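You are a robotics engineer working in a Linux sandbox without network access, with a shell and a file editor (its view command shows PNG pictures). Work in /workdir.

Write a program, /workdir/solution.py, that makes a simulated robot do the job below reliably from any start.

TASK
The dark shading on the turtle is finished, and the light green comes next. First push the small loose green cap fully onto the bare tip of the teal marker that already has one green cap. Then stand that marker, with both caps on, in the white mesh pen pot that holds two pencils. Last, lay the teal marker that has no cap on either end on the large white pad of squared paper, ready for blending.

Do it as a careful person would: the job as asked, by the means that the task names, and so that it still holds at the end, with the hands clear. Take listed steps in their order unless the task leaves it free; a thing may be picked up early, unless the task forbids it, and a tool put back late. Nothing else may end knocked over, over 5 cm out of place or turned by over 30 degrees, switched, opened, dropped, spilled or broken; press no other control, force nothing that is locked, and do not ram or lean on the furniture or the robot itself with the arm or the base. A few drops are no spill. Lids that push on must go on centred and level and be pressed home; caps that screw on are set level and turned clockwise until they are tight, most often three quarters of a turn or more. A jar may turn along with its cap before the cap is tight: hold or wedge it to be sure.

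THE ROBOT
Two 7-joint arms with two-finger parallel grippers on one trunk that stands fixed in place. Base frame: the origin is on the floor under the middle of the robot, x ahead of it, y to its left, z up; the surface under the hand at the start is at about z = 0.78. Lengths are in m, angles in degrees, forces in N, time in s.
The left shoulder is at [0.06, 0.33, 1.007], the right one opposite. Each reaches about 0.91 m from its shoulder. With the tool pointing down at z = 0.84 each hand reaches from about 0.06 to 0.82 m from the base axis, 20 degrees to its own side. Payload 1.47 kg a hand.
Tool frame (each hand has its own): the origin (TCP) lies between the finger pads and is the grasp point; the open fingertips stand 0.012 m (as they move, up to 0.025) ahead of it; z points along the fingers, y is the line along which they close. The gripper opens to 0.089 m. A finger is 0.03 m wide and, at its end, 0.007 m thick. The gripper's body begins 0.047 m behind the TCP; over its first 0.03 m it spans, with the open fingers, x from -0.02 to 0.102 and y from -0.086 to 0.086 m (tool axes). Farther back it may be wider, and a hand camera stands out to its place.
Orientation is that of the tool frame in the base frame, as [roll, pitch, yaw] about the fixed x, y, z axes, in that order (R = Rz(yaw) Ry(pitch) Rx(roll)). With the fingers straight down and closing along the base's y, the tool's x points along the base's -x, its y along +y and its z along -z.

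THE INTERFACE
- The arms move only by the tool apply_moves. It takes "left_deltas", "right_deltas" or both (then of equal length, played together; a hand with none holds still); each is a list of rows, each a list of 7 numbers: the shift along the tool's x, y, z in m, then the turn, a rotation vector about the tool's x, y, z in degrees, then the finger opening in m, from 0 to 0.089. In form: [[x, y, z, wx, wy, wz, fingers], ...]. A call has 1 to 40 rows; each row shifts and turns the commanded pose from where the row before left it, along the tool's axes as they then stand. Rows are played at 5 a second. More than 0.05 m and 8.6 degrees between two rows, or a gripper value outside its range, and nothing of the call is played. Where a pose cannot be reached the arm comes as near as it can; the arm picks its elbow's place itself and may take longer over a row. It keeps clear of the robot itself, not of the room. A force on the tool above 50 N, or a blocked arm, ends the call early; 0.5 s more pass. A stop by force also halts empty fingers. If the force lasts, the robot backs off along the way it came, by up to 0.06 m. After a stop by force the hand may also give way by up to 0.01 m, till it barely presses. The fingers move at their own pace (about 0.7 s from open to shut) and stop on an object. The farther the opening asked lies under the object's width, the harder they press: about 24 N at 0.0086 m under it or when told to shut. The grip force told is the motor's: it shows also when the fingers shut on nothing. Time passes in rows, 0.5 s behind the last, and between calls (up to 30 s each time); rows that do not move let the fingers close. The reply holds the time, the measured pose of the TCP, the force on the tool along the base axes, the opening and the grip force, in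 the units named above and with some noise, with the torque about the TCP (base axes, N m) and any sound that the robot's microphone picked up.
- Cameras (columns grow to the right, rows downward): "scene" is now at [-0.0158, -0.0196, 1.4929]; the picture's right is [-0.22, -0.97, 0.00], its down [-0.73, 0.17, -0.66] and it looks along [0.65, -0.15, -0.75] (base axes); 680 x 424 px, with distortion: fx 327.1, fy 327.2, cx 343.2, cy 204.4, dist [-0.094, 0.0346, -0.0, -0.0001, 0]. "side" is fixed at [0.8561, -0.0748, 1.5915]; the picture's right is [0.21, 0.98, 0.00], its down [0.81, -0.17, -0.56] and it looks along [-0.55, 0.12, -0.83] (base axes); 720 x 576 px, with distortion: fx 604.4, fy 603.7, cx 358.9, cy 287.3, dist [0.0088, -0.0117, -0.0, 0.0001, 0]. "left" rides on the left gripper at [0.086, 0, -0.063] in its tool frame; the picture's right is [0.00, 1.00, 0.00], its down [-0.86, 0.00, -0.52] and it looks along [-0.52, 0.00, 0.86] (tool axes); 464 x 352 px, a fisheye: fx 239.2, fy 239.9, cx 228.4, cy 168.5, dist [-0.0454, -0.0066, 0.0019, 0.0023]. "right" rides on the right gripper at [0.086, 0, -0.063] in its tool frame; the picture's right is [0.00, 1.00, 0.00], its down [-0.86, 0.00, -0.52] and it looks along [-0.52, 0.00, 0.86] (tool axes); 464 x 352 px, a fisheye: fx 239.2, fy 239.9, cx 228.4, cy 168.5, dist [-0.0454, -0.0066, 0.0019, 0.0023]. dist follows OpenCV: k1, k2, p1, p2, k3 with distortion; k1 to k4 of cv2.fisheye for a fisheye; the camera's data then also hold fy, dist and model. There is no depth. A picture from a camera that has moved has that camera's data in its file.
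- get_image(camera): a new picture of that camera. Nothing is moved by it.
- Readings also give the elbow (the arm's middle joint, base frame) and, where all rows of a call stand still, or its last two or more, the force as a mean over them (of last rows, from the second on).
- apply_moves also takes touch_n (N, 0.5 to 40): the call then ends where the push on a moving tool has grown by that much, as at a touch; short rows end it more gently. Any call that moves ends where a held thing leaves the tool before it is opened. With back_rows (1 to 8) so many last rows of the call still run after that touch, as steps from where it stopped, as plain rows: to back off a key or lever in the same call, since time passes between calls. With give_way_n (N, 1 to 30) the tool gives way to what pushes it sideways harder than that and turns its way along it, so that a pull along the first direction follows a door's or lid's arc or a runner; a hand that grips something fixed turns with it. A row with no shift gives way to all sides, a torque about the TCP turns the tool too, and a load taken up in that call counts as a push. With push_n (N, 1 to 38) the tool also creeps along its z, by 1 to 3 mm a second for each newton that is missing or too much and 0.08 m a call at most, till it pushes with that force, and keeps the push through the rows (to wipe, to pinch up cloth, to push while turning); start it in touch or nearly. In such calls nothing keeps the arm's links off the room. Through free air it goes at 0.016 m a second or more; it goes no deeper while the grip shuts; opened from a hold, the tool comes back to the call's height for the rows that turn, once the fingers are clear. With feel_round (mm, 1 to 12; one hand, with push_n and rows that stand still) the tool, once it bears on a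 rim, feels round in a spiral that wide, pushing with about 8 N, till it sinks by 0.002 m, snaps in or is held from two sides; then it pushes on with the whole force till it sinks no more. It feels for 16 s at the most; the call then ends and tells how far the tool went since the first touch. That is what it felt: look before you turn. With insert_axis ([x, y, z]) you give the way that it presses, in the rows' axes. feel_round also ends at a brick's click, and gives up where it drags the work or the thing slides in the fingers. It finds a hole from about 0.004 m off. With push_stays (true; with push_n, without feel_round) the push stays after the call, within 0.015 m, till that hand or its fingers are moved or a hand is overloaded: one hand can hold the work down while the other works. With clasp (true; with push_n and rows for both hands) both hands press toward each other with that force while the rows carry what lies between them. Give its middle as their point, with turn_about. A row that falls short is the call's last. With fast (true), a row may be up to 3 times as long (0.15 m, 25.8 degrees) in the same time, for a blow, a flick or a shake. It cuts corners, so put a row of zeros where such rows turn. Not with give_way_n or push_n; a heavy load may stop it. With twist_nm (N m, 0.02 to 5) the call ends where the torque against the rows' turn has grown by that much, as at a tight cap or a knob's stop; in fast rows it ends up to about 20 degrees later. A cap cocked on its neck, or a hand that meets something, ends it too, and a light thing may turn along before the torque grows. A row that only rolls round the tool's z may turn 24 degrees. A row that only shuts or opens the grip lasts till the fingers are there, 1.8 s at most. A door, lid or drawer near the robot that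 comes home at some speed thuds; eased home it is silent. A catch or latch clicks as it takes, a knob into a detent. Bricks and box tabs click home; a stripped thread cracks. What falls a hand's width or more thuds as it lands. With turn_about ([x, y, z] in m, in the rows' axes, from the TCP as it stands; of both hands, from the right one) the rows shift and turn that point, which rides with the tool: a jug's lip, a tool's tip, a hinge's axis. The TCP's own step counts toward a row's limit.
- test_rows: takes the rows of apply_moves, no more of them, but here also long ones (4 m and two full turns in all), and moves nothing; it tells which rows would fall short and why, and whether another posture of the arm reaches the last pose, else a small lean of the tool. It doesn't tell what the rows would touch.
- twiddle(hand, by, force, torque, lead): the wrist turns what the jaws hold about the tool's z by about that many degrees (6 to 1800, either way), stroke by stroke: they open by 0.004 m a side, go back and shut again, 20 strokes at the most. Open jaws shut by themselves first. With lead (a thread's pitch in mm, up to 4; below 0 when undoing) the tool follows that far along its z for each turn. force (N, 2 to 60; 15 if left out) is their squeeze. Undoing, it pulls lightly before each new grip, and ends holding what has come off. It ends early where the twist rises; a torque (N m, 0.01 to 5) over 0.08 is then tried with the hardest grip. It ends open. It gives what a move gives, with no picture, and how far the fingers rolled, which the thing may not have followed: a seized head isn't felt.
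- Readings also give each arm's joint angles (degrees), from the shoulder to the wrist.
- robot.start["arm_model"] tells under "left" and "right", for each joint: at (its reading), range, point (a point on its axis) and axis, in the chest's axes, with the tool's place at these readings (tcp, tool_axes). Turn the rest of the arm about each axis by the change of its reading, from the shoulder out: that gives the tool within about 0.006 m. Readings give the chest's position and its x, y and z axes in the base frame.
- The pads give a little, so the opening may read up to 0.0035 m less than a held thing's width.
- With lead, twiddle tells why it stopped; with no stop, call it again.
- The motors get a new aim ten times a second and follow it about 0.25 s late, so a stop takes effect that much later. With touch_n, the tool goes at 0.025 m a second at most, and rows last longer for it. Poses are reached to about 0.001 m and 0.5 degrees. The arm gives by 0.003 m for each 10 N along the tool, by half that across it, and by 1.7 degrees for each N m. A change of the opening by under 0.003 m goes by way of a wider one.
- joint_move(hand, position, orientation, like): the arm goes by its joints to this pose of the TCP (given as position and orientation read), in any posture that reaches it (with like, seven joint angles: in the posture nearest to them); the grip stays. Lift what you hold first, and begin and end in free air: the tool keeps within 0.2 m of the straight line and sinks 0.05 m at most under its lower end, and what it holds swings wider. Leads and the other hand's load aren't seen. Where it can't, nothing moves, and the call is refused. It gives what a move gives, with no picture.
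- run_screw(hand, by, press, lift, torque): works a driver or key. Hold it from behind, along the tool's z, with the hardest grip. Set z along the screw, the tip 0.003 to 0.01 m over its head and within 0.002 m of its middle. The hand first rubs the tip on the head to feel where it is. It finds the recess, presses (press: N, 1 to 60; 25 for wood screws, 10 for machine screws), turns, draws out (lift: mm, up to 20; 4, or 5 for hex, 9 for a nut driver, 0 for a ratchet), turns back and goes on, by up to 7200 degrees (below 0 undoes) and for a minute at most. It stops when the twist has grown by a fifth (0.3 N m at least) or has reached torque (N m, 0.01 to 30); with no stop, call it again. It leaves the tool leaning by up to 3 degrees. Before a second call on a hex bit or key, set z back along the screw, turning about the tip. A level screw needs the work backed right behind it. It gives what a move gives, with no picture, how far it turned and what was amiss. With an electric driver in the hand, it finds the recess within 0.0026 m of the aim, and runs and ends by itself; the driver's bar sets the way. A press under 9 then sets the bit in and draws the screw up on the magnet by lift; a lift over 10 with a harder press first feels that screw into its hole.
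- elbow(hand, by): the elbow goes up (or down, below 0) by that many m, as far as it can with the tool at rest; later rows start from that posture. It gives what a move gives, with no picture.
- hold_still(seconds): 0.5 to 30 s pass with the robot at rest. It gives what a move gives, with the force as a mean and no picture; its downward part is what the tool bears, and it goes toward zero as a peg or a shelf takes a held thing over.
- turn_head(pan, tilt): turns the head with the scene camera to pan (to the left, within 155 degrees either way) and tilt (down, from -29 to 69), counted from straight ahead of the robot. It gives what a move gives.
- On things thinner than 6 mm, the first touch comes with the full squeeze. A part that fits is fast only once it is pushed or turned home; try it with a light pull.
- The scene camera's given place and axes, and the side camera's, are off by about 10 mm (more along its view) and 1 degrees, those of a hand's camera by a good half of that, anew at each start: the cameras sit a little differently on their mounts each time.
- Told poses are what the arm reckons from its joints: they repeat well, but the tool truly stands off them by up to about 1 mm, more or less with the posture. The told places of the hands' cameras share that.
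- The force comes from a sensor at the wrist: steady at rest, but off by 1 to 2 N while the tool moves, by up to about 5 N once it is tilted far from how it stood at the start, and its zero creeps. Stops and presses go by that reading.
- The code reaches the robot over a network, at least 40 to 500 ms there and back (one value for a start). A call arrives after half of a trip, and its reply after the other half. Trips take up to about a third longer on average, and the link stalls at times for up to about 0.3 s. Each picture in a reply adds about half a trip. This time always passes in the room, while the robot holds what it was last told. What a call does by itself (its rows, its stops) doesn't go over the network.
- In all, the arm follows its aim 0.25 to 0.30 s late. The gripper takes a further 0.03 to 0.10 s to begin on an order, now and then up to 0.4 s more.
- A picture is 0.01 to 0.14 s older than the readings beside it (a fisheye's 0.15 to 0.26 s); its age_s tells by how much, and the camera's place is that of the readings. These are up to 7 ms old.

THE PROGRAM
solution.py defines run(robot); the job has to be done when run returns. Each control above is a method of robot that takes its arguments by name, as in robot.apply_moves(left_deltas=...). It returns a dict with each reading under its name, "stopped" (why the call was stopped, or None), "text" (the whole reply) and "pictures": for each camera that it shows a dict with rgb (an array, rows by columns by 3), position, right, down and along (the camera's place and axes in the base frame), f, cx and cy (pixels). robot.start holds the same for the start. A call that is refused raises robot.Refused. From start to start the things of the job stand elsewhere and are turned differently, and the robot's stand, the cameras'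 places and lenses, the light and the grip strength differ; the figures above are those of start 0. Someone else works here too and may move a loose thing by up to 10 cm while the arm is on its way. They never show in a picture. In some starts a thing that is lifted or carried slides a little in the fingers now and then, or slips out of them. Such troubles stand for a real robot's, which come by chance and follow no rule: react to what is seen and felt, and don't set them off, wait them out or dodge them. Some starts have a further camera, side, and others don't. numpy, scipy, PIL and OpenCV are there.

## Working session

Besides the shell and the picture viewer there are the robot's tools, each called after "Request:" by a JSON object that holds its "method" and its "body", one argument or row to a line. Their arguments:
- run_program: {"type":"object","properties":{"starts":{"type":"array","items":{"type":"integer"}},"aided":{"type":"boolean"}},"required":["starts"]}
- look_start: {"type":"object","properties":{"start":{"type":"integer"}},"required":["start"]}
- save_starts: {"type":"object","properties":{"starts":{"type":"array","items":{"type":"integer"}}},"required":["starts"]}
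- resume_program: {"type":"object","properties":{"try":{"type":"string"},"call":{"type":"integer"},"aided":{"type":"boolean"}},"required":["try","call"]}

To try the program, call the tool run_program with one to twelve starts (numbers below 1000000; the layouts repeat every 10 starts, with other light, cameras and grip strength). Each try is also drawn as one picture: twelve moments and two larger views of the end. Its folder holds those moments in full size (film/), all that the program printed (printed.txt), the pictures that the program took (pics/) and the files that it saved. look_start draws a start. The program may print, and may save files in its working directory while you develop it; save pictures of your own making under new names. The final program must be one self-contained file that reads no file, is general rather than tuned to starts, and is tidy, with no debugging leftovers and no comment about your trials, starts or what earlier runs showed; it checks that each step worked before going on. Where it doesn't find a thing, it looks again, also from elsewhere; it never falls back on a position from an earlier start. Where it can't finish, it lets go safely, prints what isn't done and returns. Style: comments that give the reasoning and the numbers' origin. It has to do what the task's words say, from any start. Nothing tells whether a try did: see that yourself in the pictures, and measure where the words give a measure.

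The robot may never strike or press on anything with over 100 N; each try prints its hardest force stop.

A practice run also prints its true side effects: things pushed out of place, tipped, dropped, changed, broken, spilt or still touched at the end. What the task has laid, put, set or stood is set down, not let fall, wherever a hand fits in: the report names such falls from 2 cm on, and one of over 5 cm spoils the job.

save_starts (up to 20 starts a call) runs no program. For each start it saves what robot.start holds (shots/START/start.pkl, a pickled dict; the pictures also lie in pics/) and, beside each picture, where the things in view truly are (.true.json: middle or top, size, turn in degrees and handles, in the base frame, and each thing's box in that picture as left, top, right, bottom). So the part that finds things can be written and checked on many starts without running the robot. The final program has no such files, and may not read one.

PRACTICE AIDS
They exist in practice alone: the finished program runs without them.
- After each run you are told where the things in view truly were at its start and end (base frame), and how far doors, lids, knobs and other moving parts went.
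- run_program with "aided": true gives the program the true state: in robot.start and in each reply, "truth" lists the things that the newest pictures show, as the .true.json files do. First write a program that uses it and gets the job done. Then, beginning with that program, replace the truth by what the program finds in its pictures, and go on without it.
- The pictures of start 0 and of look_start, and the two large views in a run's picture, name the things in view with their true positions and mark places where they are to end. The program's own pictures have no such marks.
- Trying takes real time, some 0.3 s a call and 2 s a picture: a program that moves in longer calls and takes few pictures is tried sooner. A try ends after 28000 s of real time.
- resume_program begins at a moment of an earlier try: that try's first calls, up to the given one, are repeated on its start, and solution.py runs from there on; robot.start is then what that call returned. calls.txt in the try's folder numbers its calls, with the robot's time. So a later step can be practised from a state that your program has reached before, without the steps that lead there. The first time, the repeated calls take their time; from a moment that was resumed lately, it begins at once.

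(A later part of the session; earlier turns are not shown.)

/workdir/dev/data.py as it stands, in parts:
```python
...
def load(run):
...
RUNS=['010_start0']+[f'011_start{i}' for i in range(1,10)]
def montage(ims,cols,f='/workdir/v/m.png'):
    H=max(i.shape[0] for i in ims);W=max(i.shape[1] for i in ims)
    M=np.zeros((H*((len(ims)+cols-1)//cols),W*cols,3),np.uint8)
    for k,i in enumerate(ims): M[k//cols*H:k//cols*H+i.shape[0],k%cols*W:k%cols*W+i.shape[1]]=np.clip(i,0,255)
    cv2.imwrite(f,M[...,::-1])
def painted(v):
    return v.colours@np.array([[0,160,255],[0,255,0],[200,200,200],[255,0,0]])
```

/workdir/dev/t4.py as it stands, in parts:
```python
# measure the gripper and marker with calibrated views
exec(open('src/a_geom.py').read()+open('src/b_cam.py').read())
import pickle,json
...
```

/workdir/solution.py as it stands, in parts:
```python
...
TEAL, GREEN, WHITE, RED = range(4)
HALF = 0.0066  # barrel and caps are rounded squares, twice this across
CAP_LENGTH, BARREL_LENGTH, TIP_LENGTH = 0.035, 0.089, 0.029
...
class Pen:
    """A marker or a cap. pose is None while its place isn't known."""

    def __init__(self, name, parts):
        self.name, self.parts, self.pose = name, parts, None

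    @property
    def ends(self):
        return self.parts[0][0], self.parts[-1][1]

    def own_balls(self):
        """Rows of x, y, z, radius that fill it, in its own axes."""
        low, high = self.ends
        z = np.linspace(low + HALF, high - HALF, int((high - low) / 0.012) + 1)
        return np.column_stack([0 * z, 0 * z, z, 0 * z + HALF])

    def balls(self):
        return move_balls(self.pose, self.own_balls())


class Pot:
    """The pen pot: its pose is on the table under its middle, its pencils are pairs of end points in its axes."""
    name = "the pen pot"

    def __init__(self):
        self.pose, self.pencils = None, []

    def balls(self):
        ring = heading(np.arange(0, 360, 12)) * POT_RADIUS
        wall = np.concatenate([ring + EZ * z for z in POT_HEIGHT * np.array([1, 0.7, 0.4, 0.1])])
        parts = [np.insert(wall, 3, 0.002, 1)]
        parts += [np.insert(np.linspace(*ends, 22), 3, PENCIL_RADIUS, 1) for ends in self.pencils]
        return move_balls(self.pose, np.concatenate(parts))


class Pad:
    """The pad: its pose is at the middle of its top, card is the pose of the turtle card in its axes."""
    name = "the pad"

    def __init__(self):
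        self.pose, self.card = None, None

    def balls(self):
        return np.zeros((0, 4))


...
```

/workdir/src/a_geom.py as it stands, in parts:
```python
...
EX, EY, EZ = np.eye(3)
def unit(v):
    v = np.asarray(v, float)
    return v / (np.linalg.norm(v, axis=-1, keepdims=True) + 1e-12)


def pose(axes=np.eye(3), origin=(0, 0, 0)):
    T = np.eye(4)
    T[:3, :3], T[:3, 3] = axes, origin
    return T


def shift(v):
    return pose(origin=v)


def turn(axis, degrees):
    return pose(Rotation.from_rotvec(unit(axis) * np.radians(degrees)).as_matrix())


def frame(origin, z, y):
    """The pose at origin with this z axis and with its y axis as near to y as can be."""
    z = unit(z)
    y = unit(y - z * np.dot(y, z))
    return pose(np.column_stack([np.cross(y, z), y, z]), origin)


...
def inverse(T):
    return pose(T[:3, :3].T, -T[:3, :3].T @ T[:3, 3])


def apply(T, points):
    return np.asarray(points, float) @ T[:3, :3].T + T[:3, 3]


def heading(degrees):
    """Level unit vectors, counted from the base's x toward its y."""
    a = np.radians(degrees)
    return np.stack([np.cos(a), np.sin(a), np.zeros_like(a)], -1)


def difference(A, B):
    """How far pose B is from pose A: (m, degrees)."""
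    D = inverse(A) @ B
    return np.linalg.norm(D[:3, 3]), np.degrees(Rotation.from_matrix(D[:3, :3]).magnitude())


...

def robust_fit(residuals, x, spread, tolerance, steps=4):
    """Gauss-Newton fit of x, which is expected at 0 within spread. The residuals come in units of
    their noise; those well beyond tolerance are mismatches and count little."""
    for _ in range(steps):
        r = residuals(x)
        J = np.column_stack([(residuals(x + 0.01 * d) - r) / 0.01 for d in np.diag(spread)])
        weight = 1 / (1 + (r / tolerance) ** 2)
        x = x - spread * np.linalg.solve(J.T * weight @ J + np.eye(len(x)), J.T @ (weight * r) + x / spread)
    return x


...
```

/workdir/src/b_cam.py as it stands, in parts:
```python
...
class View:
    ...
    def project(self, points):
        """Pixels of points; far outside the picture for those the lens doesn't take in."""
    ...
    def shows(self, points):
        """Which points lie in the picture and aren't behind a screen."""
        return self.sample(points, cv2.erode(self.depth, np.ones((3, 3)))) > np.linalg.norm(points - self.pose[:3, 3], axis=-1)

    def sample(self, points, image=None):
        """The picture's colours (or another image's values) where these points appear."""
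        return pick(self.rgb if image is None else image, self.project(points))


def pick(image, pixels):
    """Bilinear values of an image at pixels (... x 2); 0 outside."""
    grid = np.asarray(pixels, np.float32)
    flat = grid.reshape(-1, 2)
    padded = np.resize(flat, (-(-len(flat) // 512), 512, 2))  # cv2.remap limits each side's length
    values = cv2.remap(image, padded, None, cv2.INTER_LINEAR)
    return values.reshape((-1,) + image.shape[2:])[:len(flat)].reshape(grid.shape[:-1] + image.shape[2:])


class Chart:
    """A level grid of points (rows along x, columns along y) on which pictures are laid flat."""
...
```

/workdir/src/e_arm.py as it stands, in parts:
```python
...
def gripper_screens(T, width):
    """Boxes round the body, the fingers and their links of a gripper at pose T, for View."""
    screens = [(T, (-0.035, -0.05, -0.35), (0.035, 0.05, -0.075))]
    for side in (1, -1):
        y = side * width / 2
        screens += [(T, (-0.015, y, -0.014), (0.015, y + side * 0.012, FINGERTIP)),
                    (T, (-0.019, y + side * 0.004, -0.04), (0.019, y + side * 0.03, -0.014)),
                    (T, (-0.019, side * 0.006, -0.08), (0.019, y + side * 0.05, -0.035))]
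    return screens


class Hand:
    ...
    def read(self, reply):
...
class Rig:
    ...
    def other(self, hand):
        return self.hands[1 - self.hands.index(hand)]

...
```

View /workdir/v/m.png

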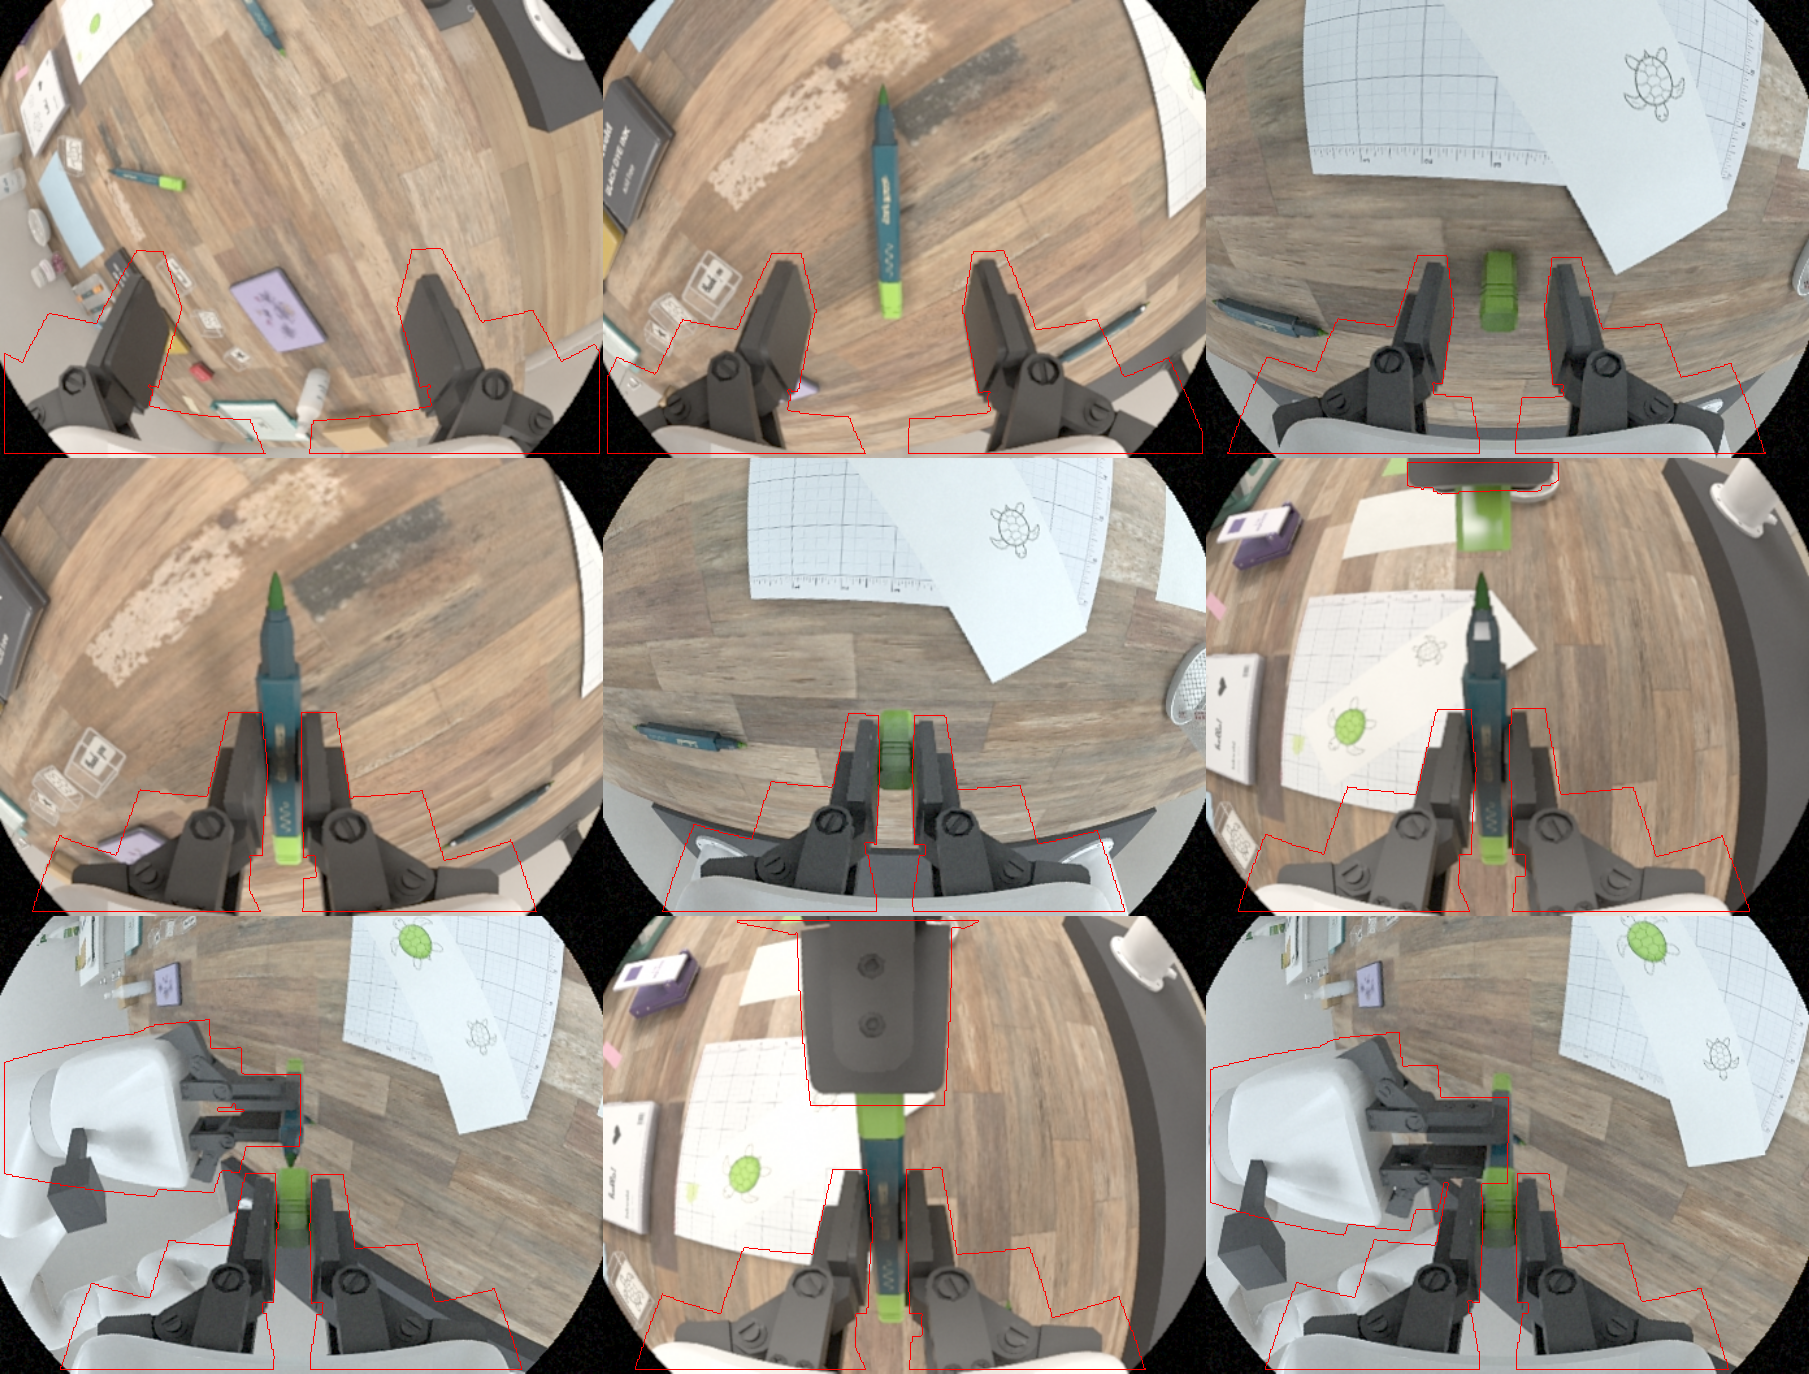

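```bash
cd /workdir && python3 - <<'E'
s=open('src/e_arm.py').read()
s=s.replace("screens = [(T, (-0.035, -0.05, -0.35), (0.035, 0.05, -0.075))]","screens = [(T, (-0.042, -0.05, -0.35), (0.042, 0.05, -0.048))]")
s=s.replace("(0.019, y + side * 0.05, -0.035))]","(0.019, y + side * 0.045, -0.035))]")
open('src/e_arm.py','w').write(s)
s=open('src/a_geom.py').read()
s=s.replace('''def apply(T, points):
    return np.asarray(points, float) @ T[:3, :3].T + T[:3, 3]
''','''def apply(T, points):
    """Points given in the axes of T, in the base frame; with a stack of poses, once for each."""
    moved = np.asarray(points, float) @ np.swapaxes(T[..., :3, :3], -1, -2)
    return moved + (T[:3, 3] if T.ndim == 2 else T[:, None, :3, 3])
''')
s=s.replace('''def difference(A, B):''','''def planar(spots, yaws):
    """A stack of level poses: each yaw at each spot."""
    T = np.tile([turn(EZ, yaw) for yaw in yaws], (len(spots), 1, 1))
    T[:, :3, 3] = np.repeat(spots, len(yaws), 0)
    return T


def difference(A, B):''')
s=s.replace('''def robust_fit(''','''def climb(score, T, middle, normal, reach, angle, count=5):
    """The best-scoring pose near T on ever finer grids. It slides in the plane with this normal by
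    about reach, and turns in it about its own point middle by about angle."""
    for scale in 0.5 ** np.arange(4):
        steps = np.linspace(-scale, scale, count if scale == 1 else 5)
        plane = frame(apply(T, middle), normal, np.eye(3)[np.abs(normal).argmin()])
        spots = np.array(list(itertools.product(steps * reach, steps * reach, [0])))
        poses = plane @ planar(spots, np.unique(steps * angle)) @ inverse(plane) @ T
        scores = score(poses)
        T = poses[scores.argmax()]
    return scores.max(), T


def robust_fit(''')
open('src/a_geom.py','w').write(s)
E
cat > src/c_things.py <<'E'


# ---------------------------------------------------------------- the things and how they look
# Sizes were measured in calibrated close-up pictures. A marker's z axis points to its brush tip
# from the shoulder of its barrel. A cap's points from its mouth to its closed end, so a cap that
# is fully on has the same pose as its marker.
#
# Each thing offers guesses(), a stack of poses at which a picture might show it, and score(), how
# well the picture bears each of them out, from 0 to 1.

HALF, CORNER = 0.0066, 0.003  # barrel and caps are squares twice HALF across, with rounded corners
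CAP_LENGTH, BARREL_LENGTH, TIP_LENGTH = 0.035, 0.089, 0.029
POT_RADIUS, POT_HEIGHT, POT_FLOOR = 0.039, 0.097, 0.004
PENCIL_LENGTH, PENCIL_RADIUS = 0.172, 0.004
PAD_SIDE, PAD_HEIGHT = 0.188, 0.004
CARD_LENGTH, CARD_WIDTH = 0.208, 0.066
WORK_AREA = (0.2, -0.6), (0.84, 0.6)  # from the table's front edge to the end of the arms' reach

# Parts of a pen-like thing: (from z, to z, half width there, half width here, colour).
CAP_PARTS = [(0, CAP_LENGTH, HALF, HALF, GREEN)]
BARREL = [(-BARREL_LENGTH, 0, HALF, HALF, TEAL)]
BRUSH_END = [(0, 0.012, 0.0047, 0.0047, TEAL), (0.012, 0.019, 0.0047, 0.0027, TEAL), (0.019, TIP_LENGTH, 0.0027, 0.0006, GREEN)]
FINE_END = [(-0.115, -0.108, 0.001, 0.0025, GREEN), (-0.108, -0.103, 0.0025, 0.0047, TEAL), (-0.103, -BARREL_LENGTH, 0.0047, 0.0047, TEAL)]
FINE_CAP = [(-BARREL_LENGTH - CAP_LENGTH, -BARREL_LENGTH, HALF, HALF, GREEN)]


def move_balls(T, balls):
    return np.column_stack([apply(T, balls[:, :3]), balls[:, 3]])


def spots_of(colour, view, z, step):
    """The points of a level grid over the work area where the picture has this colour."""
    points = Chart(*WORK_AREA, z, step).points
    return points[ndimage.maximum_filter(view.sample(points, view.colours)[..., colour], 2) > 0.4]


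def mean_in_sight(values, shown, least=1):
    """The mean of the values in sight along the last axis; thinned with zeros if fewer than least are."""
    return np.sum(values * shown, -1) / np.maximum(np.sum(shown, -1), least)


class Pen:
    """A marker or a cap. pose is None while its place isn't known."""

    def __init__(self, name, parts):
        self.name, self.parts, self.pose = name, parts, None

    @property
    def ends(self):
        return self.parts[0][0], self.parts[-1][1]

    @property
    def middle(self):
        return EZ * np.mean(self.ends)

    def own_balls(self):
        """Rows of x, y, z, radius that fill it, in its own axes."""
        low, high = self.ends
        z = np.linspace(low + HALF, high - HALF, int((high - low) / 0.012) + 1)
        return np.column_stack([0 * z, 0 * z, z, 0 * z + HALF])

    def balls(self):
        return move_balls(self.pose, self.own_balls())

    def profile(self, z):
        """Half widths and colours at these places along it."""
        start, end, wide, narrow, colour = np.array(self.parts)[np.searchsorted([part[1] for part in self.parts[:-1]], z)].T
        return wide + (narrow - wide) * (z - start) / (end - start), colour.astype(int)

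    def guesses(self, view, table):
        lying = frame([0, 0, 0], EX, EY) @ shift(-self.middle)
        if self.parts is not CAP_PARTS:
            return planar(spots_of(TEAL, view, table + HALF, 0.004), np.arange(0, 360, 6)) @ lying
        return np.concatenate([planar(spots_of(GREEN, view, table + HALF, 0.004), np.arange(0, 180, 20)) @ lying,
                               planar(spots_of(GREEN, view, table + CAP_LENGTH / 2, 0.004), [0]) @ shift(-self.middle)])

    def score(self, poses, view, held=False):
        """Its colours have to show along it and to stop at its sides and ends. Each quarter of its
        length has to fit, or one marker would pass for the other."""
        z = np.linspace(self.ends[0] + 0.003, self.ends[1] - 0.003, 24)
        half, colour = self.profile(z)
        spine = apply(poses, np.outer(z, EZ))
        sight = spine - view.pose[:3, 3]
        across = unit(np.cross(sight, poses[:, None, :3, 2]))
        # Corners stand out by up to 0.3 of the half width, and edges blur over a pixel and a half.
        clear = 1.3 * half[:, None] + 0.002 + 1.5 * np.linalg.norm(sight, axis=-1, keepdims=True) / view.focal[0]

        def own_colour(points):
            return view.sample(points, view.colours)[:, np.arange(len(z)), colour]

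        # Gloss or lettering may blank a stripe of it, so the best of three stripes counts.
        inside = np.max([own_colour(spine + across * half[:, None] * way) for way in (-0.6, 0, 0.6)], 0)
        fit = inside * (1 - np.mean([own_colour(spine + across * clear * way) for way in (-1, 1)], 0))
        shown = view.shows(spine)
        tips = [0, -1]
        along = np.cross(across[:, tips], unit(sight[:, tips])) * [[-1], [1]]
        beyond = spine[:, tips] + poses[:, None, :3, 2] * [[-0.003], [0.003]] + along * clear[:, tips]
        goes_on = view.sample(beyond, view.colours)[..., [TEAL, GREEN]].max(-1)
        whole = mean_in_sight(fit, shown, 6 if held else 18)
        if held:
            return whole * (1 - 0.15 * goes_on.sum(1))
        fit, shown = fit.reshape(-1, 4, 6), shown.reshape(-1, 4, 6)
        quarters = np.where(shown.sum(2) > 1, mean_in_sight(fit, shown), 0.7 * whole[:, None])
        return (whole + quarters.min(1)) / 2 * (1 - 0.3 * goes_on.sum(1))


class Pot:
    """The pen pot: its pose is on the table under its middle, its pencils are pairs of end points in its axes."""
    name, middle = "the pen pot", np.zeros(3)

    def __init__(self):
        self.pose, self.pencils = None, []

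    def balls(self):
        ring = heading(np.arange(0, 360, 12)) * POT_RADIUS
        wall = np.concatenate([ring + EZ * z for z in POT_HEIGHT * np.array([1, 0.7, 0.4, 0.1])])
        parts = [np.insert(wall, 3, 0.002, 1)]
        parts += [np.insert(np.linspace(*ends, 22), 3, PENCIL_RADIUS, 1) for ends in self.pencils]
        return move_balls(self.pose, np.concatenate(parts))

    def guesses(self, view, table):
        return planar(spots_of(WHITE, view, table, 0.004), [0])

    def score(self, poses, view):
        """The mesh hardly shows; the rim is a white ring and the foot a white disc."""
        ring = heading(np.arange(0, 360, 10))

        def white(radius, z):
            return view.sample(apply(poses, ring * radius + EZ * z), view.colours)[..., WHITE]

        def band(z, values):
            return mean_in_sight(values, view.shows(apply(poses, ring * POT_RADIUS + EZ * z)), 24)

        rim = white(POT_RADIUS - 0.001, POT_HEIGHT - 0.001) - np.minimum(white(POT_RADIUS + 0.006, POT_HEIGHT), white(POT_RADIUS - 0.008, POT_HEIGHT))
        foot = white(POT_RADIUS - 0.003, POT_FLOOR) - white(POT_RADIUS + 0.007, 0)
        return np.sqrt(np.maximum(band(POT_HEIGHT, rim), 0) * np.maximum(band(0, foot), 0))


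def border(length, width):
    """Points round a level rectangle, and the way outward at each."""
    steps = np.linspace(-0.46, 0.46, 10)[:, None]
    sides = [(out, np.cross(EZ, out)) for out in (EX, EY, -EX, -EY)]
    return (np.vstack([(out / 2 + along * steps) * [length, width, 0] for out, along in sides]),
            np.repeat([out for out, _ in sides], len(steps), 0))


class Pad:
    """The pad: its pose is at the middle of its top, card is the pose of the turtle card in its axes."""
    name, middle = "the pad", np.zeros(3)

    def __init__(self):
        self.pose, self.card = None, None

    def balls(self):
        return np.zeros((0, 4))

    def guesses(self, view, table):
        return planar(spots_of(WHITE, view, table + PAD_HEIGHT, 0.012), np.arange(0, 90, 10))

    def score(self, poses, view):
        """A white square of its size, with no white round it. Wide margins find it, narrow ones place it."""
        points, outward = border(PAD_SIDE, PAD_SIDE)

        def white(margin):
            return view.sample(apply(poses, points + outward * margin), view.colours)[..., WHITE]

        edge = np.mean([white(-margin) * (1 - white(margin + 0.002)) for margin in (0.002, 0.006, 0.012)], 0)
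        return mean_in_sight(edge * white(-0.03), view.shows(apply(poses, points)), 28)


def locate(thing, view, table):
    """The few likeliest poses of a thing on the table, as (score, pose), the best first."""
    poses = thing.guesses(view, table)
    scores = np.concatenate([[]] + [thing.score(poses[i:i + 2000], view) for i in range(0, len(poses), 2000)])
    found = []
    while len(found) < 5 and scores.max(initial=0) > 0.2:
        T = poses[scores.argmax()]
        found.append(climb(lambda stack: thing.score(stack, view), T, thing.middle, EZ, 0.004, 5))
        alike = np.linalg.norm(apply(poses, [thing.middle])[:, 0] - apply(T, thing.middle), axis=1) < 0.03
        scores[alike & (poses[:, :3, 2] @ T[:3, 2] > 0.5)] = 0
    return sorted(found, key=lambda option: -option[0])
E
cat > dev/t9.py <<'E'
from data import *
import time,sys
from multiprocessing import Pool
def mk(k,capped): return {'M':Pen('m',FINE_CAP+BARREL+(CAP_PARTS if capped else BRUSH_END)),'C':Pen('c',CAP_PARTS),'B':Pen('b',FINE_END+BARREL+BRUSH_END),'pot':Pot(),'pad':Pad()}[k]
def job(run):
    out=[]
    for s in load(run):
        if s.cam=='side': continue
        for k in sys.argv[1].split(','):
            th=mk(k,s.capped); T=s.known.get(k)
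            if T is None: continue
            t=time.time(); F=locate(th,s.view,s.table); t=time.time()-t
            mid=apply(T,th.middle); free=k not in s.held and not(k in'MC' and s.capped)
            pts=apply(T,[th.middle]) if k in('pot','pad') else apply(T,np.outer(np.linspace(*th.ends,8),EZ))
            vis=s.view.shows(pts).mean() if free else 0
            tol=0.03 if s.cam=='scene' else 0.012
            good=[f for f in F if free and np.linalg.norm((apply(f[1],th.middle)-mid)[:2])<tol and (k in('pot','pad') or (abs(f[1][:3,2]@T[:3,2]) if k=='C' else f[1][:3,2]@T[:3,2])>0.9)]
            bad=[f for f in F if not any(f is g for g in good)]
            out.append(dict(run=run,i=s.i,cam=s.cam,k=k,vis=vis,dist=np.linalg.norm(mid-s.view.pose[:3,3]),good=good[0][0] if good else 0,err=(apply(good[0][1],th.middle)-mid) if good else None,
                 T=good[0][1] if good else None,true=T,bad=[(f[0],f[1],np.linalg.norm((apply(f[1],th.middle)-mid)[:2]),{q:np.linalg.norm((apply(f[1],th.middle)-s.known[q][:3,3])[:2]) for q in s.known if q!='pencils'}) for f in bad],t=t,free=free,held=s.held))
    return out
if __name__=='__main__':
    with Pool(2) as p: R=sum(p.map(job,RUNS),[])
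    pickle.dump(R,open('/tmp/R.pkl','wb'))
    for k in sys.argv[1].split(','):
        for nm,sel in (('scene',lambda r:r['cam']=='scene'),('near',lambda r:r['cam']!='scene' and r['dist']<0.3),('far',lambda r:r['cam']!='scene' and r['dist']>=0.3)):
            A=[r for r in R if r['k']==k and sel(r)]; V=[r for r in A if r['vis']>0.99]
            if not V: continue
            g=np.array([r['good'] for r in V]); e=[np.linalg.norm(r['err'][:2])*1e3 for r in V if r['good']>0.4] or [0]
            b=np.array([r['bad'][0][0] if r['bad'] else 0 for r in A])
            print(k,nm,len(V),'good',np.round(np.percentile(g,[0,10,25,50]),2),'err',np.round(np.percentile(e,[50,90,100]),1),'bad',np.round(np.percentile(b,[50,90,97,100]),2),'t',round(max(r['t'] for r in A),1),
              'worst',[(r['run'][-1],r['i']) for r in sorted(V,key=lambda r:r['good'])[:4]],'falsest',[(r['run'][-1],r['i']) for r in sorted(A,key=lambda r:-(r['bad'][0][0] if r['bad'] else 0))[:4]])
E
cd dev && export OMP_NUM_THREADS=1 OPENBLAS_NUM_THREADS=1 && time python3 t9.py M,C,B,pot,pad
```

```text
M scene 10 good [0.   0.44 0.53 0.63] err [21.5 26.5 28.3] bad [0.37 0.43 0.47 0.52] t 0.4 worst [('4', 6), ('6', 6), ('2', 6), ('3', 6)] falsest [('4', 6), ('6', 181), ('7', 6), ('2', 146)]
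M near 23 good [0.77 0.84 0.88 0.89] err [5.9 7.1 7.8] bad [0.58 0.7  0.79 0.8 ] t 1.9 worst [('1', 24), ('0', 25), ('6', 24), ('5', 24)] falsest [('9', 74), ('9', 51), ('9', 57), ('9', 69)]
M far 15 good [0.76 0.77 0.77 0.77] err [3.5 4.7 5.1] bad [0.48 0.63 0.73 0.8 ] t 0.6 worst [('2', 9), ('7', 9), ('8', 9), ('3', 9)] falsest [('8', 12), ('9', 12), ('3', 15), ('0', 12)]
C scene 13 good [0.   0.18 0.9  1.  ] err [ 9.3 22.4 22.7] bad [1. 1. 1. 1.] t 0.2 worst [('6', 40), ('6', 63), ('5', 6), ('9', 6)] falsest [('0', 86), ('1', 6), ('2', 6), ('3', 6)]
C near 26 good [0.   0.75 1.   1.  ] err [5.6 7.6 8. ] bad [0.98 1.   1.   1.  ] t 0.3 worst [('6', 66), ('6', 69), ('6', 72), ('0', 13)] falsest [('0', 32), ('0', 56), ('0', 57), ('0', 64)]
C far 13 good [0. 1. 1. 1.] err [4.7 6.6 9.9] bad [1. 1. 1. 1.] t 0.2 worst [('8', 19), ('0', 19), ('1', 19), ('2', 18)] falsest [('0', 15), ('0', 19), ('0', 22), ('0', 25)]
B scene 22 good [0.   0.55 0.59 0.71] err [ 9.2 20.4 25.4] bad [0.73 0.77 0.81 0.82] t 0.4 worst [('7', 93), ('9', 111), ('2', 6), ('6', 181)] falsest [('7', 6), ('9', 6), ('7', 93), ('9', 111)]
B near 51 good [0.56 0.65 0.75 0.82] err [2.3 6.2 8.6] bad [0.7  0.89 0.94 1.  ] t 1.9 worst [('5', 68), ('5', 31), ('2', 126), ('5', 65)] falsest [('7', 12), ('0', 66), ('6', 66), ('6', 43)]
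B far 64 good [0.   0.48 0.74 0.76] err [ 4.3  9.1 12. ] bad [0.57 0.86 0.89 1.  ] t 0.6 worst [('9', 63), ('9', 82), ('9', 81), ('2', 121)] falsest [('0', 12), ('9', 12), ('3', 15), ('1', 43)]
pot scene 22 good [0.5  0.54 0.6  0.63] err [11.5 20.5 26.2] bad [0.29 0.33 0.37 0.37] t 0.3 worst [('5', 85), ('7', 93), ('1', 6), ('1', 188)] falsest [('9', 6), ('9', 111), ('7', 6), ('7', 93)]
pot near 20 good [0.   0.   0.31 0.49] err [2.7 4.3 4.9] bad [0.3  0.4  0.41 0.41] t 0.4 worst [('0', 36), ('1', 35), ('4', 31), ('6', 52)] falsest [('6', 159), ('6', 171), ('6', 174), ('6', 111)]
pot far 192 good [0.   0.   0.23 0.48] err [ 2.7  5.4 10.2] bad [0.29 0.4  0.42 0.46] t 0.3 worst [('0', 40), ('0', 43), ('0', 48), ('0', 76)] falsest [('5', 19), ('1', 48), ('7', 89), ('7', 84)]
pad scene 22 good [0.54 0.56 0.6  0.68] err [ 9.2 24.5 29.3] bad [0.46 0.56 0.56 0.56] t 0.4 worst [('2', 146), ('5', 85), ('1', 188), ('1', 6)] falsest [('0', 86), ('3', 6), ('0', 6), ('3', 84)]
pad near 92 good [0.31 0.57 0.65 0.75] err [2.2 3.4 8.3] bad [0.33 0.58 0.63 0.69] t 0.5 worst [('2', 16), ('2', 28), ('0', 40), ('0', 43)] falsest [('2', 137), ('2', 136), ('9', 99), ('9', 98)]
pad far 147 good [0.   0.58 0.63 0.67] err [2.2 4.3 7.8] bad [0.44 0.53 0.58 0.7 ] t 0.6 worst [('7', 55), ('7', 56), ('7', 61), ('7', 62)] falsest [('5', 10), ('7', 19), ('0', 19), ('5', 18)]
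real	4m23.583s
user	7m57.703s
sys	0m0.928s
```

```bash
cd /workdir && cat > dev/t10.py <<'E'
from data import *
from t9 import mk
R=pickle.load(open('/tmp/R.pkl','rb')); k=sys.argv[1]; mode=sys.argv[2]; n=int(sys.argv[3])
S={}
def shot(r):
    if r['run'] not in S: S[r['run']]={s.i:s for s in load(r['run'])}
    return S[r['run']][r['i']]
def crop(s,th,T,txt):
    v=s.view
    if isinstance(th,Pen): P=apply(T,np.outer(np.linspace(*th.ends,2),EZ)); size=0.04 if th.parts is CAP_PARTS else 0.1
    elif isinstance(th,Pot): P=apply(T,np.vstack([heading(np.arange(0,360,45))*POT_RADIUS+EZ*z for z in(0,POT_HEIGHT)])); size=0.1
    else: P=apply(T,border(PAD_SIDE,PAD_SIDE)[0]); size=0.2
    px=v.project(P); c=px[px.min(1)>-500].mean(0) if (px.min(1)>-500).any() else v.centre; r=int(size/np.linalg.norm(P.mean(0)-v.pose[:3,3])*v.focal[0]); r=min(r,200)
    out=[]
    for src in (v.rgb,np.float32(painted(v))):
        im=cv2.resize(cv2.getRectSubPix(src,(2*r+1,2*r+1),tuple(map(float,c))),(180,180),interpolation=cv2.INTER_LINEAR)
        for j,p in enumerate(px): cv2.circle(im,tuple(((p-c)*180/(2*r+1)+90).astype(int).tolist()),2,(255,0,255) if j else (255,255,0),-1)
        out.append(im)
    im=np.hstack(out); cv2.putText(im,txt,(2,12),0,0.42,(255,255,0),1); return im
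A=[r for r in R if r['k']==k]
if len(sys.argv)>4: A=[r for r in A if eval(sys.argv[4])]
ims=[]
if mode=='bad':
    L=sorted([(b[0],j,m) for j,r in enumerate(A) for m,b in enumerate(r['bad']) if len(sys.argv)<6 or eval(sys.argv[5])],reverse=True); seen=[]
    for sc,j,m in L:
        r=A[j]; T=r['bad'][m][1]
        if any(r['run']==a and np.linalg.norm((T-b)[:3,3])<0.04 for a,b in seen): continue
        seen.append((r['run'],T)); s=shot(r); ims.append(crop(s,mk(k,s.capped),T,f"{r['run'][-1]}:{r['i']} {r['cam'][0]} {sc:.2f} {np.round(T[:2,3],2)}"))
        if len(ims)>=n: break
else:
    for r in sorted([r for r in A if r['vis']>0.99],key=lambda r:r['good'])[:n]:
        s=shot(r); ims.append(crop(s,mk(k,s.capped),r['true'],f"{r['run'][-1]}:{r['i']} {r['cam'][0]} {r['good']:.2f} d{r['dist']:.2f}"))
montage(ims,5,sys.argv[6] if len(sys.argv)>6 else '/workdir/v/m.png')
E
cd dev && python3 t10.py B bad 15 True True /workdir/v/m.png & cd /workdir/dev && python3 t10.py C bad 20 True True /workdir/v/m2.png; wait
```

```text
(no output)
```

View /workdir/v/m.png

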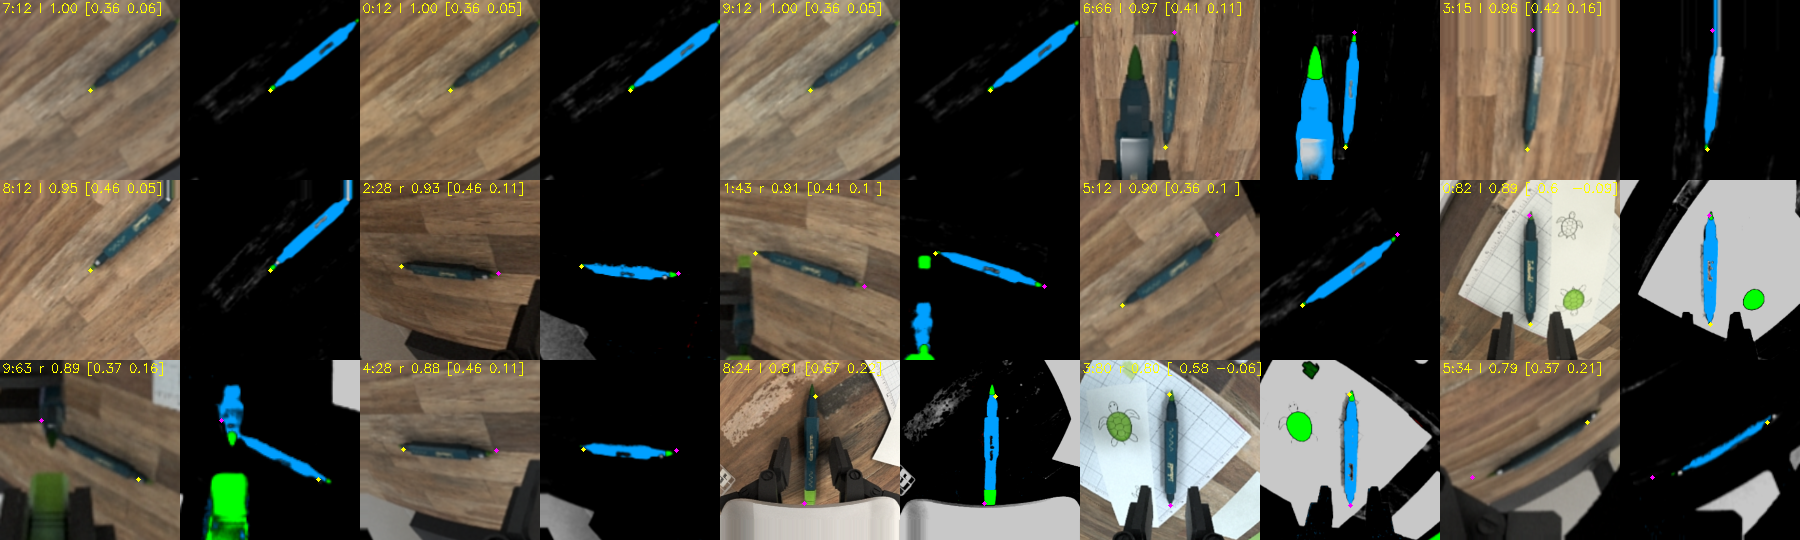

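View /workdir/v/m2.png

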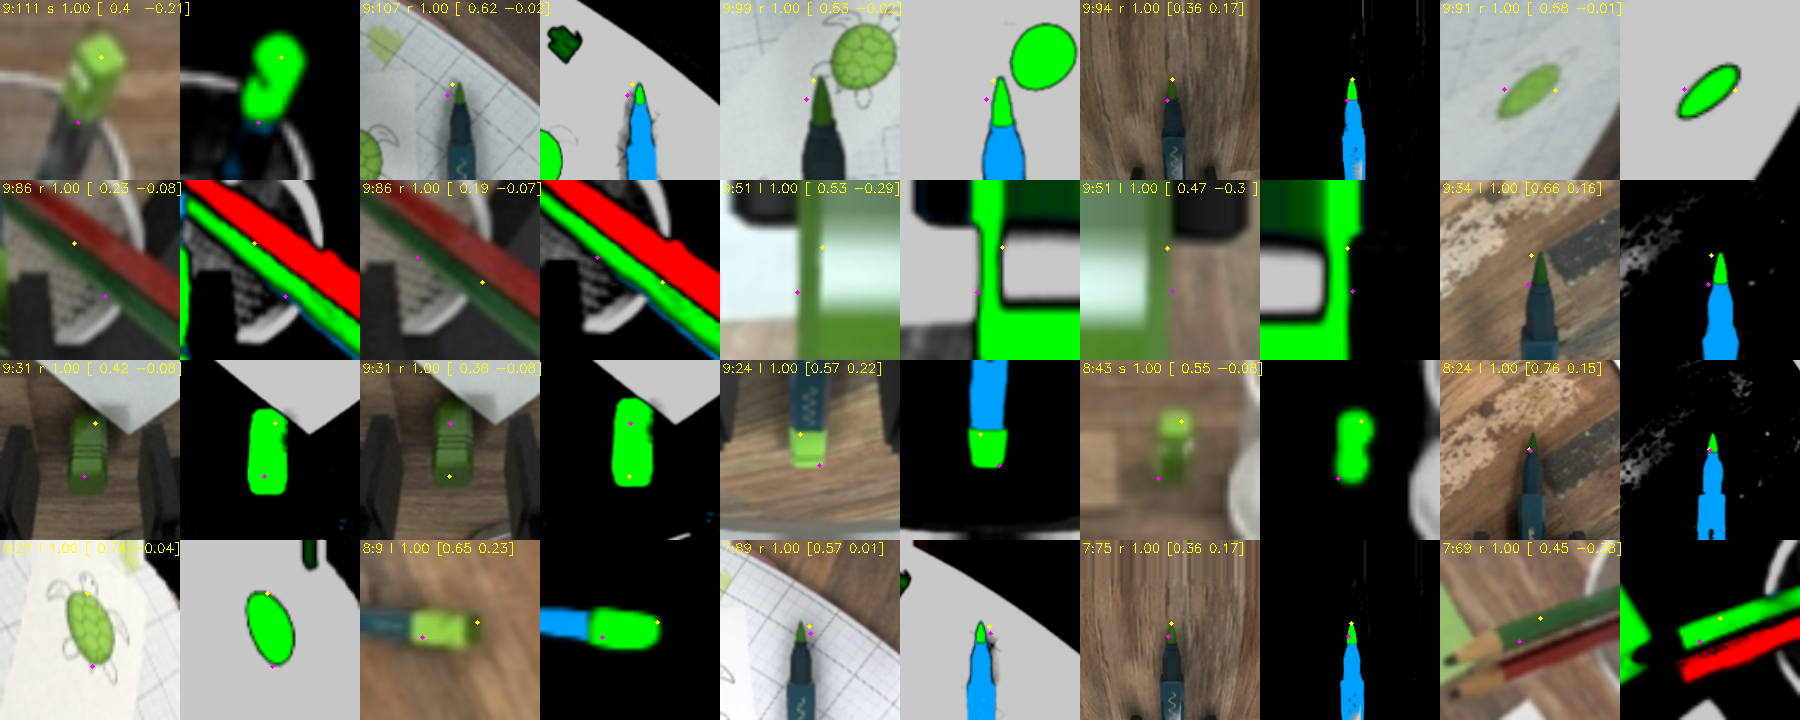

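```bash
cd /workdir && python3 - <<'E'
s=open('src/c_things.py').read()
a=s.index('    def guesses(self, view, table):\n        lying'); b=s.index('class Pot:')
s=s[:a]+'''    def guesses(self, view, table):
        lying = frame([0, 0, 0], EX, EY) @ shift(-self.middle)
        if self.parts is CAP_PARTS:
            poses = np.concatenate([planar(spots_of(GREEN, view, table + HALF, 0.004), np.arange(0, 180, 20)) @ lying,
                                    planar(spots_of(GREEN, view, table + CAP_LENGTH / 2, 0.004), [0]) @ shift(-self.middle)])
        else:
            poses = planar(spots_of(TEAL, view, table + HALF, 0.004), np.arange(0, 360, 6)) @ lying
        z = np.linspace(*self.ends, 10)[1:-1]
        spine = view.sample(apply(poses, np.outer(z, EZ)), view.colours)[:, np.arange(len(z)), self.profile(z)[1]]
        return poses[spine.mean(1) > 0.35]

    def outline(self, poses, view):
        """Its outline in a view, for a stack of poses: the points and the way outward at each, in its own
        axes, then their colours and which of them belong to its two ends."""
        eye = np.einsum("nij,ni->nj", poses[:, :3, :3], view.pose[:3, 3] - poses[:, :3, 3])[:, None]
        near = unit(eye * [1, 1, 0])
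        across = np.cross(EZ, near)
        points, outward, colours = [], [], []

        def on_surface(direction, z, half):
            """|x|^p + |y|^p = half^p is the section: a rounded square for p = 4, a circle for p = 2."""
            p = np.where(half < HALF, 2, 4)
            return direction * half / np.sum(np.abs(direction) ** p, -1, keepdims=True) ** (1 / p) + z * EZ

        z = np.linspace(self.ends[0] + 0.002, self.ends[1] - 0.002, 32)
        half, colour = self.profile(z)
        for way in (1, -1):
            normal = unit(way * across + near * HALF / np.linalg.norm(eye[..., :2], axis=-1, keepdims=True))
            points.append(on_surface(np.where(half[:, None] < HALF, normal, np.cbrt(normal)), z[:, None], half[:, None]))
            outward.append(normal + 0 * points[-1])
            colours.append(colour)
        seams = [(part[1], 1) for part, after in zip(self.parts, self.parts[1:]) if part[4] != after[4]]
        spread = np.linspace(-0.6, 0.6, 5)[:, None]
        for z, way in [(self.ends[0], -1), (self.ends[1], 1)] + seams:
            half, colour = self.profile(np.full(len(spread), z))
            # An end whose face is in sight has its outline on the far side.
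            facing = (z in self.ends) & ((eye[..., 2:] - z) * way > 0)
            points.append(on_surface(np.where(facing, -near, near) + across * spread, z, half[:, None]))
            outward.append(way * unit(np.cross(eye - points[-1], across)))
            colours.append(colour)
        piece = np.repeat(np.arange(len(colours)), [len(colour) for colour in colours])
        return np.hstack(points), np.hstack(outward), np.hstack(colours), (piece == 2) | (piece == 3)

    def score(self, poses, view, held=False):
        """Its colours have to show inside its outline and to stop there. Each quarter of its length has
        to fit and nothing may go on beyond its ends, or one marker or cap would pass for the other."""
        points, outward, colour, end = self.outline(poses, view)
        rim = apply(poses, points)
        pixels = view.project(rim)
        step = view.project(apply(poses, points + outward * 0.001)) - pixels  # for 1 mm
        blur, index = unit(step), np.arange(len(colour))
        thickness = self.profile(points[0, :, 2])[0][:, None] * 1000
        fit = goes_on = 0
        for margin in (0.5, 1.5, 3.5):  # mm: wide margins find it, narrow ones place it
            inside = pick(view.colours, pixels - np.minimum(margin, thickness) * step - 0.5 * blur)
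            outside = pick(view.colours, pixels + margin * step + 1.5 * blur)
            fit += inside[:, index, colour] * (1 - outside[:, index, colour]) / 3
            goes_on += outside[:, end][..., [TEAL, GREEN]].max(-1).mean(1) / 3
        shown = view.shows(rim + unit(view.pose[:3, 3] - rim) * 0.003)
        whole = mean_in_sight(fit, shown, len(colour) * (0.2 if held else 0.75))
        if held:
            return whole
        quarter = np.minimum(np.interp(points[0, :, 2], self.ends, [0, 4]).astype(int), 3)
        shown = shown[:, None] & (quarter == np.arange(4)[:, None])
        quarters = np.where(shown.sum(2) > 5, mean_in_sight(fit[:, None], shown), 0.5 * whole[:, None])
        return (whole + quarters.min(1)) / 2 * (1 - goes_on)


'''+s[b:]
s=s.replace("HALF, CORNER = 0.0066, 0.003  # barrel and caps are squares twice HALF across, with rounded corners","HALF = 0.0066  # barrel and caps are rounded squares, twice this across")
s=s.replace('''        found.append(climb(lambda stack: thing.score(stack, view), T, thing.middle, EZ, 0.004, 5))''','''        found.append(climb(lambda stack: thing.score(stack, view), T, thing.middle, EZ, 0.004, thing.play))''')
s=s.replace('''        self.name, self.parts, self.pose = name, parts, None
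''','''        self.name, self.parts, self.pose = name, parts, None
        self.play = 24 if parts is CAP_PARTS else 4
''')
s=s.replace('name, middle = "the pen pot", np.zeros(3)','name, middle, play = "the pen pot", np.zeros(3), 0').replace('name, middle = "the pad", np.zeros(3)','name, middle, play = "the pad", np.zeros(3), 5')
s=s.replace('''# well the picture bears each of them out, from 0 to 1.''','''# well the picture bears each of them out, from 0 to 1. play is how many degrees a guess may be off.''')
open('src/c_things.py','w').write(s)
s=open('dev/t9.py').read()
s=s.replace("if k=='C' else f[1][:3,2]@T[:3,2])>0.9","if k in 'CB' else f[1][:3,2]@T[:3,2])>0.9").replace("tol=0.03 if","tol=0.035 if")
s=s.replace("        if s.cam=='side': continue","        if s.cam=='side' or (s.held and s.i%3): continue")
open('dev/t9.py','w').write(s)
E
cd dev && export OMP_NUM_THREADS=1 OPENBLAS_NUM_THREADS=1 && time python3 t9.py M,C,B
```

```text
multiprocessing.pool.RemoteTraceback: 
"""
Traceback (most recent call last):
  File "/workdir/dev/t9.py", line 12, in job
    t=time.time(); F=locate(th,s.view,s.table); t=time.time()-t
                     ~~~~~~^^^^^^^^^^^^^^^^^^^
  File "all", line 567, in locate
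  File "all", line 441, in guesses
  File "all", line 267, in sample
  File "all", line 275, in pick
cv2.error: OpenCV(4.12.0) /io/opencv/modules/imgproc/src/imgwarp.cpp:1703: error: (-215:Assertion failed) !_map1.empty() in function 'remap'

"""

The above exception was the direct cause of the following exception:

Traceback (most recent call last):
  File "/workdir/dev/t9.py", line 23, in <module>
    with Pool(2) as p: R=sum(p.map(job,RUNS),[])
                             ~~~~~^^^^^^^^^^
cv2.error: OpenCV(4.12.0) /io/opencv/modules/imgproc/src/imgwarp.cpp:1703: error: (-215:Assertion failed) !_map1.empty() in function 'remap'


real	0m4.718s
user	0m7.198s
sys	0m0.486s
```

```bash
cd /workdir && sed -i 's|(-(-len(flat) // 512), 512, 2)|(len(flat) // 512 + 1, 512, 2)|' src/b_cam.py && cd dev && export OMP_NUM_THREADS=1 OPENBLAS_NUM_THREADS=1 && time python3 t9.py M,C,B 2>&1 | tail -12
```

```text
M scene 10 good [0.   0.25 0.28 0.34] err [21.7 22.7 22.9] bad [0.23 0.27 0.28 0.28] t 0.3 worst [('4', 6), ('2', 6), ('3', 6), ('6', 6)] falsest [('4', 6), ('7', 6), ('9', 6), ('2', 146)]
M near 23 good [0.61 0.66 0.79 0.86] err [1.3 2.7 3.1] bad [0.32 0.43 0.45 0.51] t 3.8 worst [('5', 15), ('6', 15), ('1', 15), ('0', 25)] falsest [('2', 63), ('2', 66), ('6', 66), ('1', 156)]
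M far 15 good [0.51 0.52 0.57 0.58] err [4.1 6.3 6.5] bad [0.   0.37 0.41 0.43] t 0.5 worst [('3', 15), ('3', 9), ('2', 9), ('1', 9)] falsest [('3', 15), ('8', 12), ('3', 9), ('9', 12)]
C scene 11 good [0.   0.83 0.86 0.92] err [10.7 23.5 23.9] bad [0.81 0.92 0.95 0.98] t 0.3 worst [('6', 63), ('9', 6), ('2', 6), ('5', 6)] falsest [('6', 63), ('8', 6), ('1', 6), ('4', 6)]
C near 8 good [0.   0.   0.   0.94] err [1.6 2.1 2.5] bad [0.51 0.65 0.9  0.99] t 0.5 worst [('6', 66), ('6', 69), ('6', 72), ('9', 13)] falsest [('6', 45), ('6', 69), ('6', 66), ('6', 72)]
C far 13 good [0.   0.97 0.98 0.99] err [1.1 1.8 2.6] bad [0.51 0.95 0.99 0.99] t 0.3 worst [('8', 19), ('9', 19), ('2', 18), ('3', 18)] falsest [('6', 18), ('1', 19), ('3', 19), ('5', 19)]
B scene 18 good [0.24 0.27 0.32 0.42] err [19.4 31.6 31.8] bad [0.23 0.37 0.37 0.37] t 0.3 worst [('2', 6), ('6', 63), ('6', 6), ('4', 6)] falsest [('9', 6), ('7', 6), ('9', 111), ('5', 6)]
B near 31 good [0.33 0.42 0.43 0.63] err [1.7 4.3 4.9] bad [0.32 0.38 0.41 0.47] t 4.7 worst [('5', 68), ('7', 89), ('2', 129), ('3', 67)] falsest [('4', 72), ('4', 15), ('9', 99), ('2', 15)]
B far 24 good [0.   0.25 0.37 0.39] err [2.5 5.4 6.7] bad [0.28 0.39 0.42 0.48] t 0.9 worst [('2', 124), ('9', 81), ('2', 117), ('9', 89)] falsest [('8', 18), ('3', 15), ('9', 18), ('7', 18)]
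real	1m27.127s
user	2m34.998s
sys	0m3.170s
```

```bash
cd /workdir/dev && python3 - <<'E'
s=open('t10.py').read()
s=s.replace("if isinstance(th,Pen): P=apply(T,np.outer(np.linspace(*th.ends,2),EZ)); size=0.04 if th.parts is CAP_PARTS else 0.1","if isinstance(th,Pen): P=apply(T,th.outline(T[None],v)[0][0]); size=0.04 if th.parts is CAP_PARTS else 0.085")
s=s.replace("(180,180)","(Z,Z)").replace("*180/(2*r+1)+90","*Z/(2*r+1)+Z/2").replace(",2,(255,0,255) if j else (255,255,0),-1)",",1,(255,0,255),-1) if src is not v.rgb else 0").replace("S={}\n","S={}; Z=int(os.environ.get('Z',180))\n")
s=s.replace("r['true'],f\"","r['true'] if r['T'] is None else r['T'],f\"").replace("montage(ims,5,","montage(ims,900//Z,")
open('t10.py','w').write(s)
E
Z=300 python3 t10.py B good 12 "r['cam']!='scene' and r['dist']<0.3" True /workdir/v/m.png & python3 t10.py C bad 20 "r['run'][-1]!='6'" True /workdir/v/m2.png; wait
```

```text
(no output)
```

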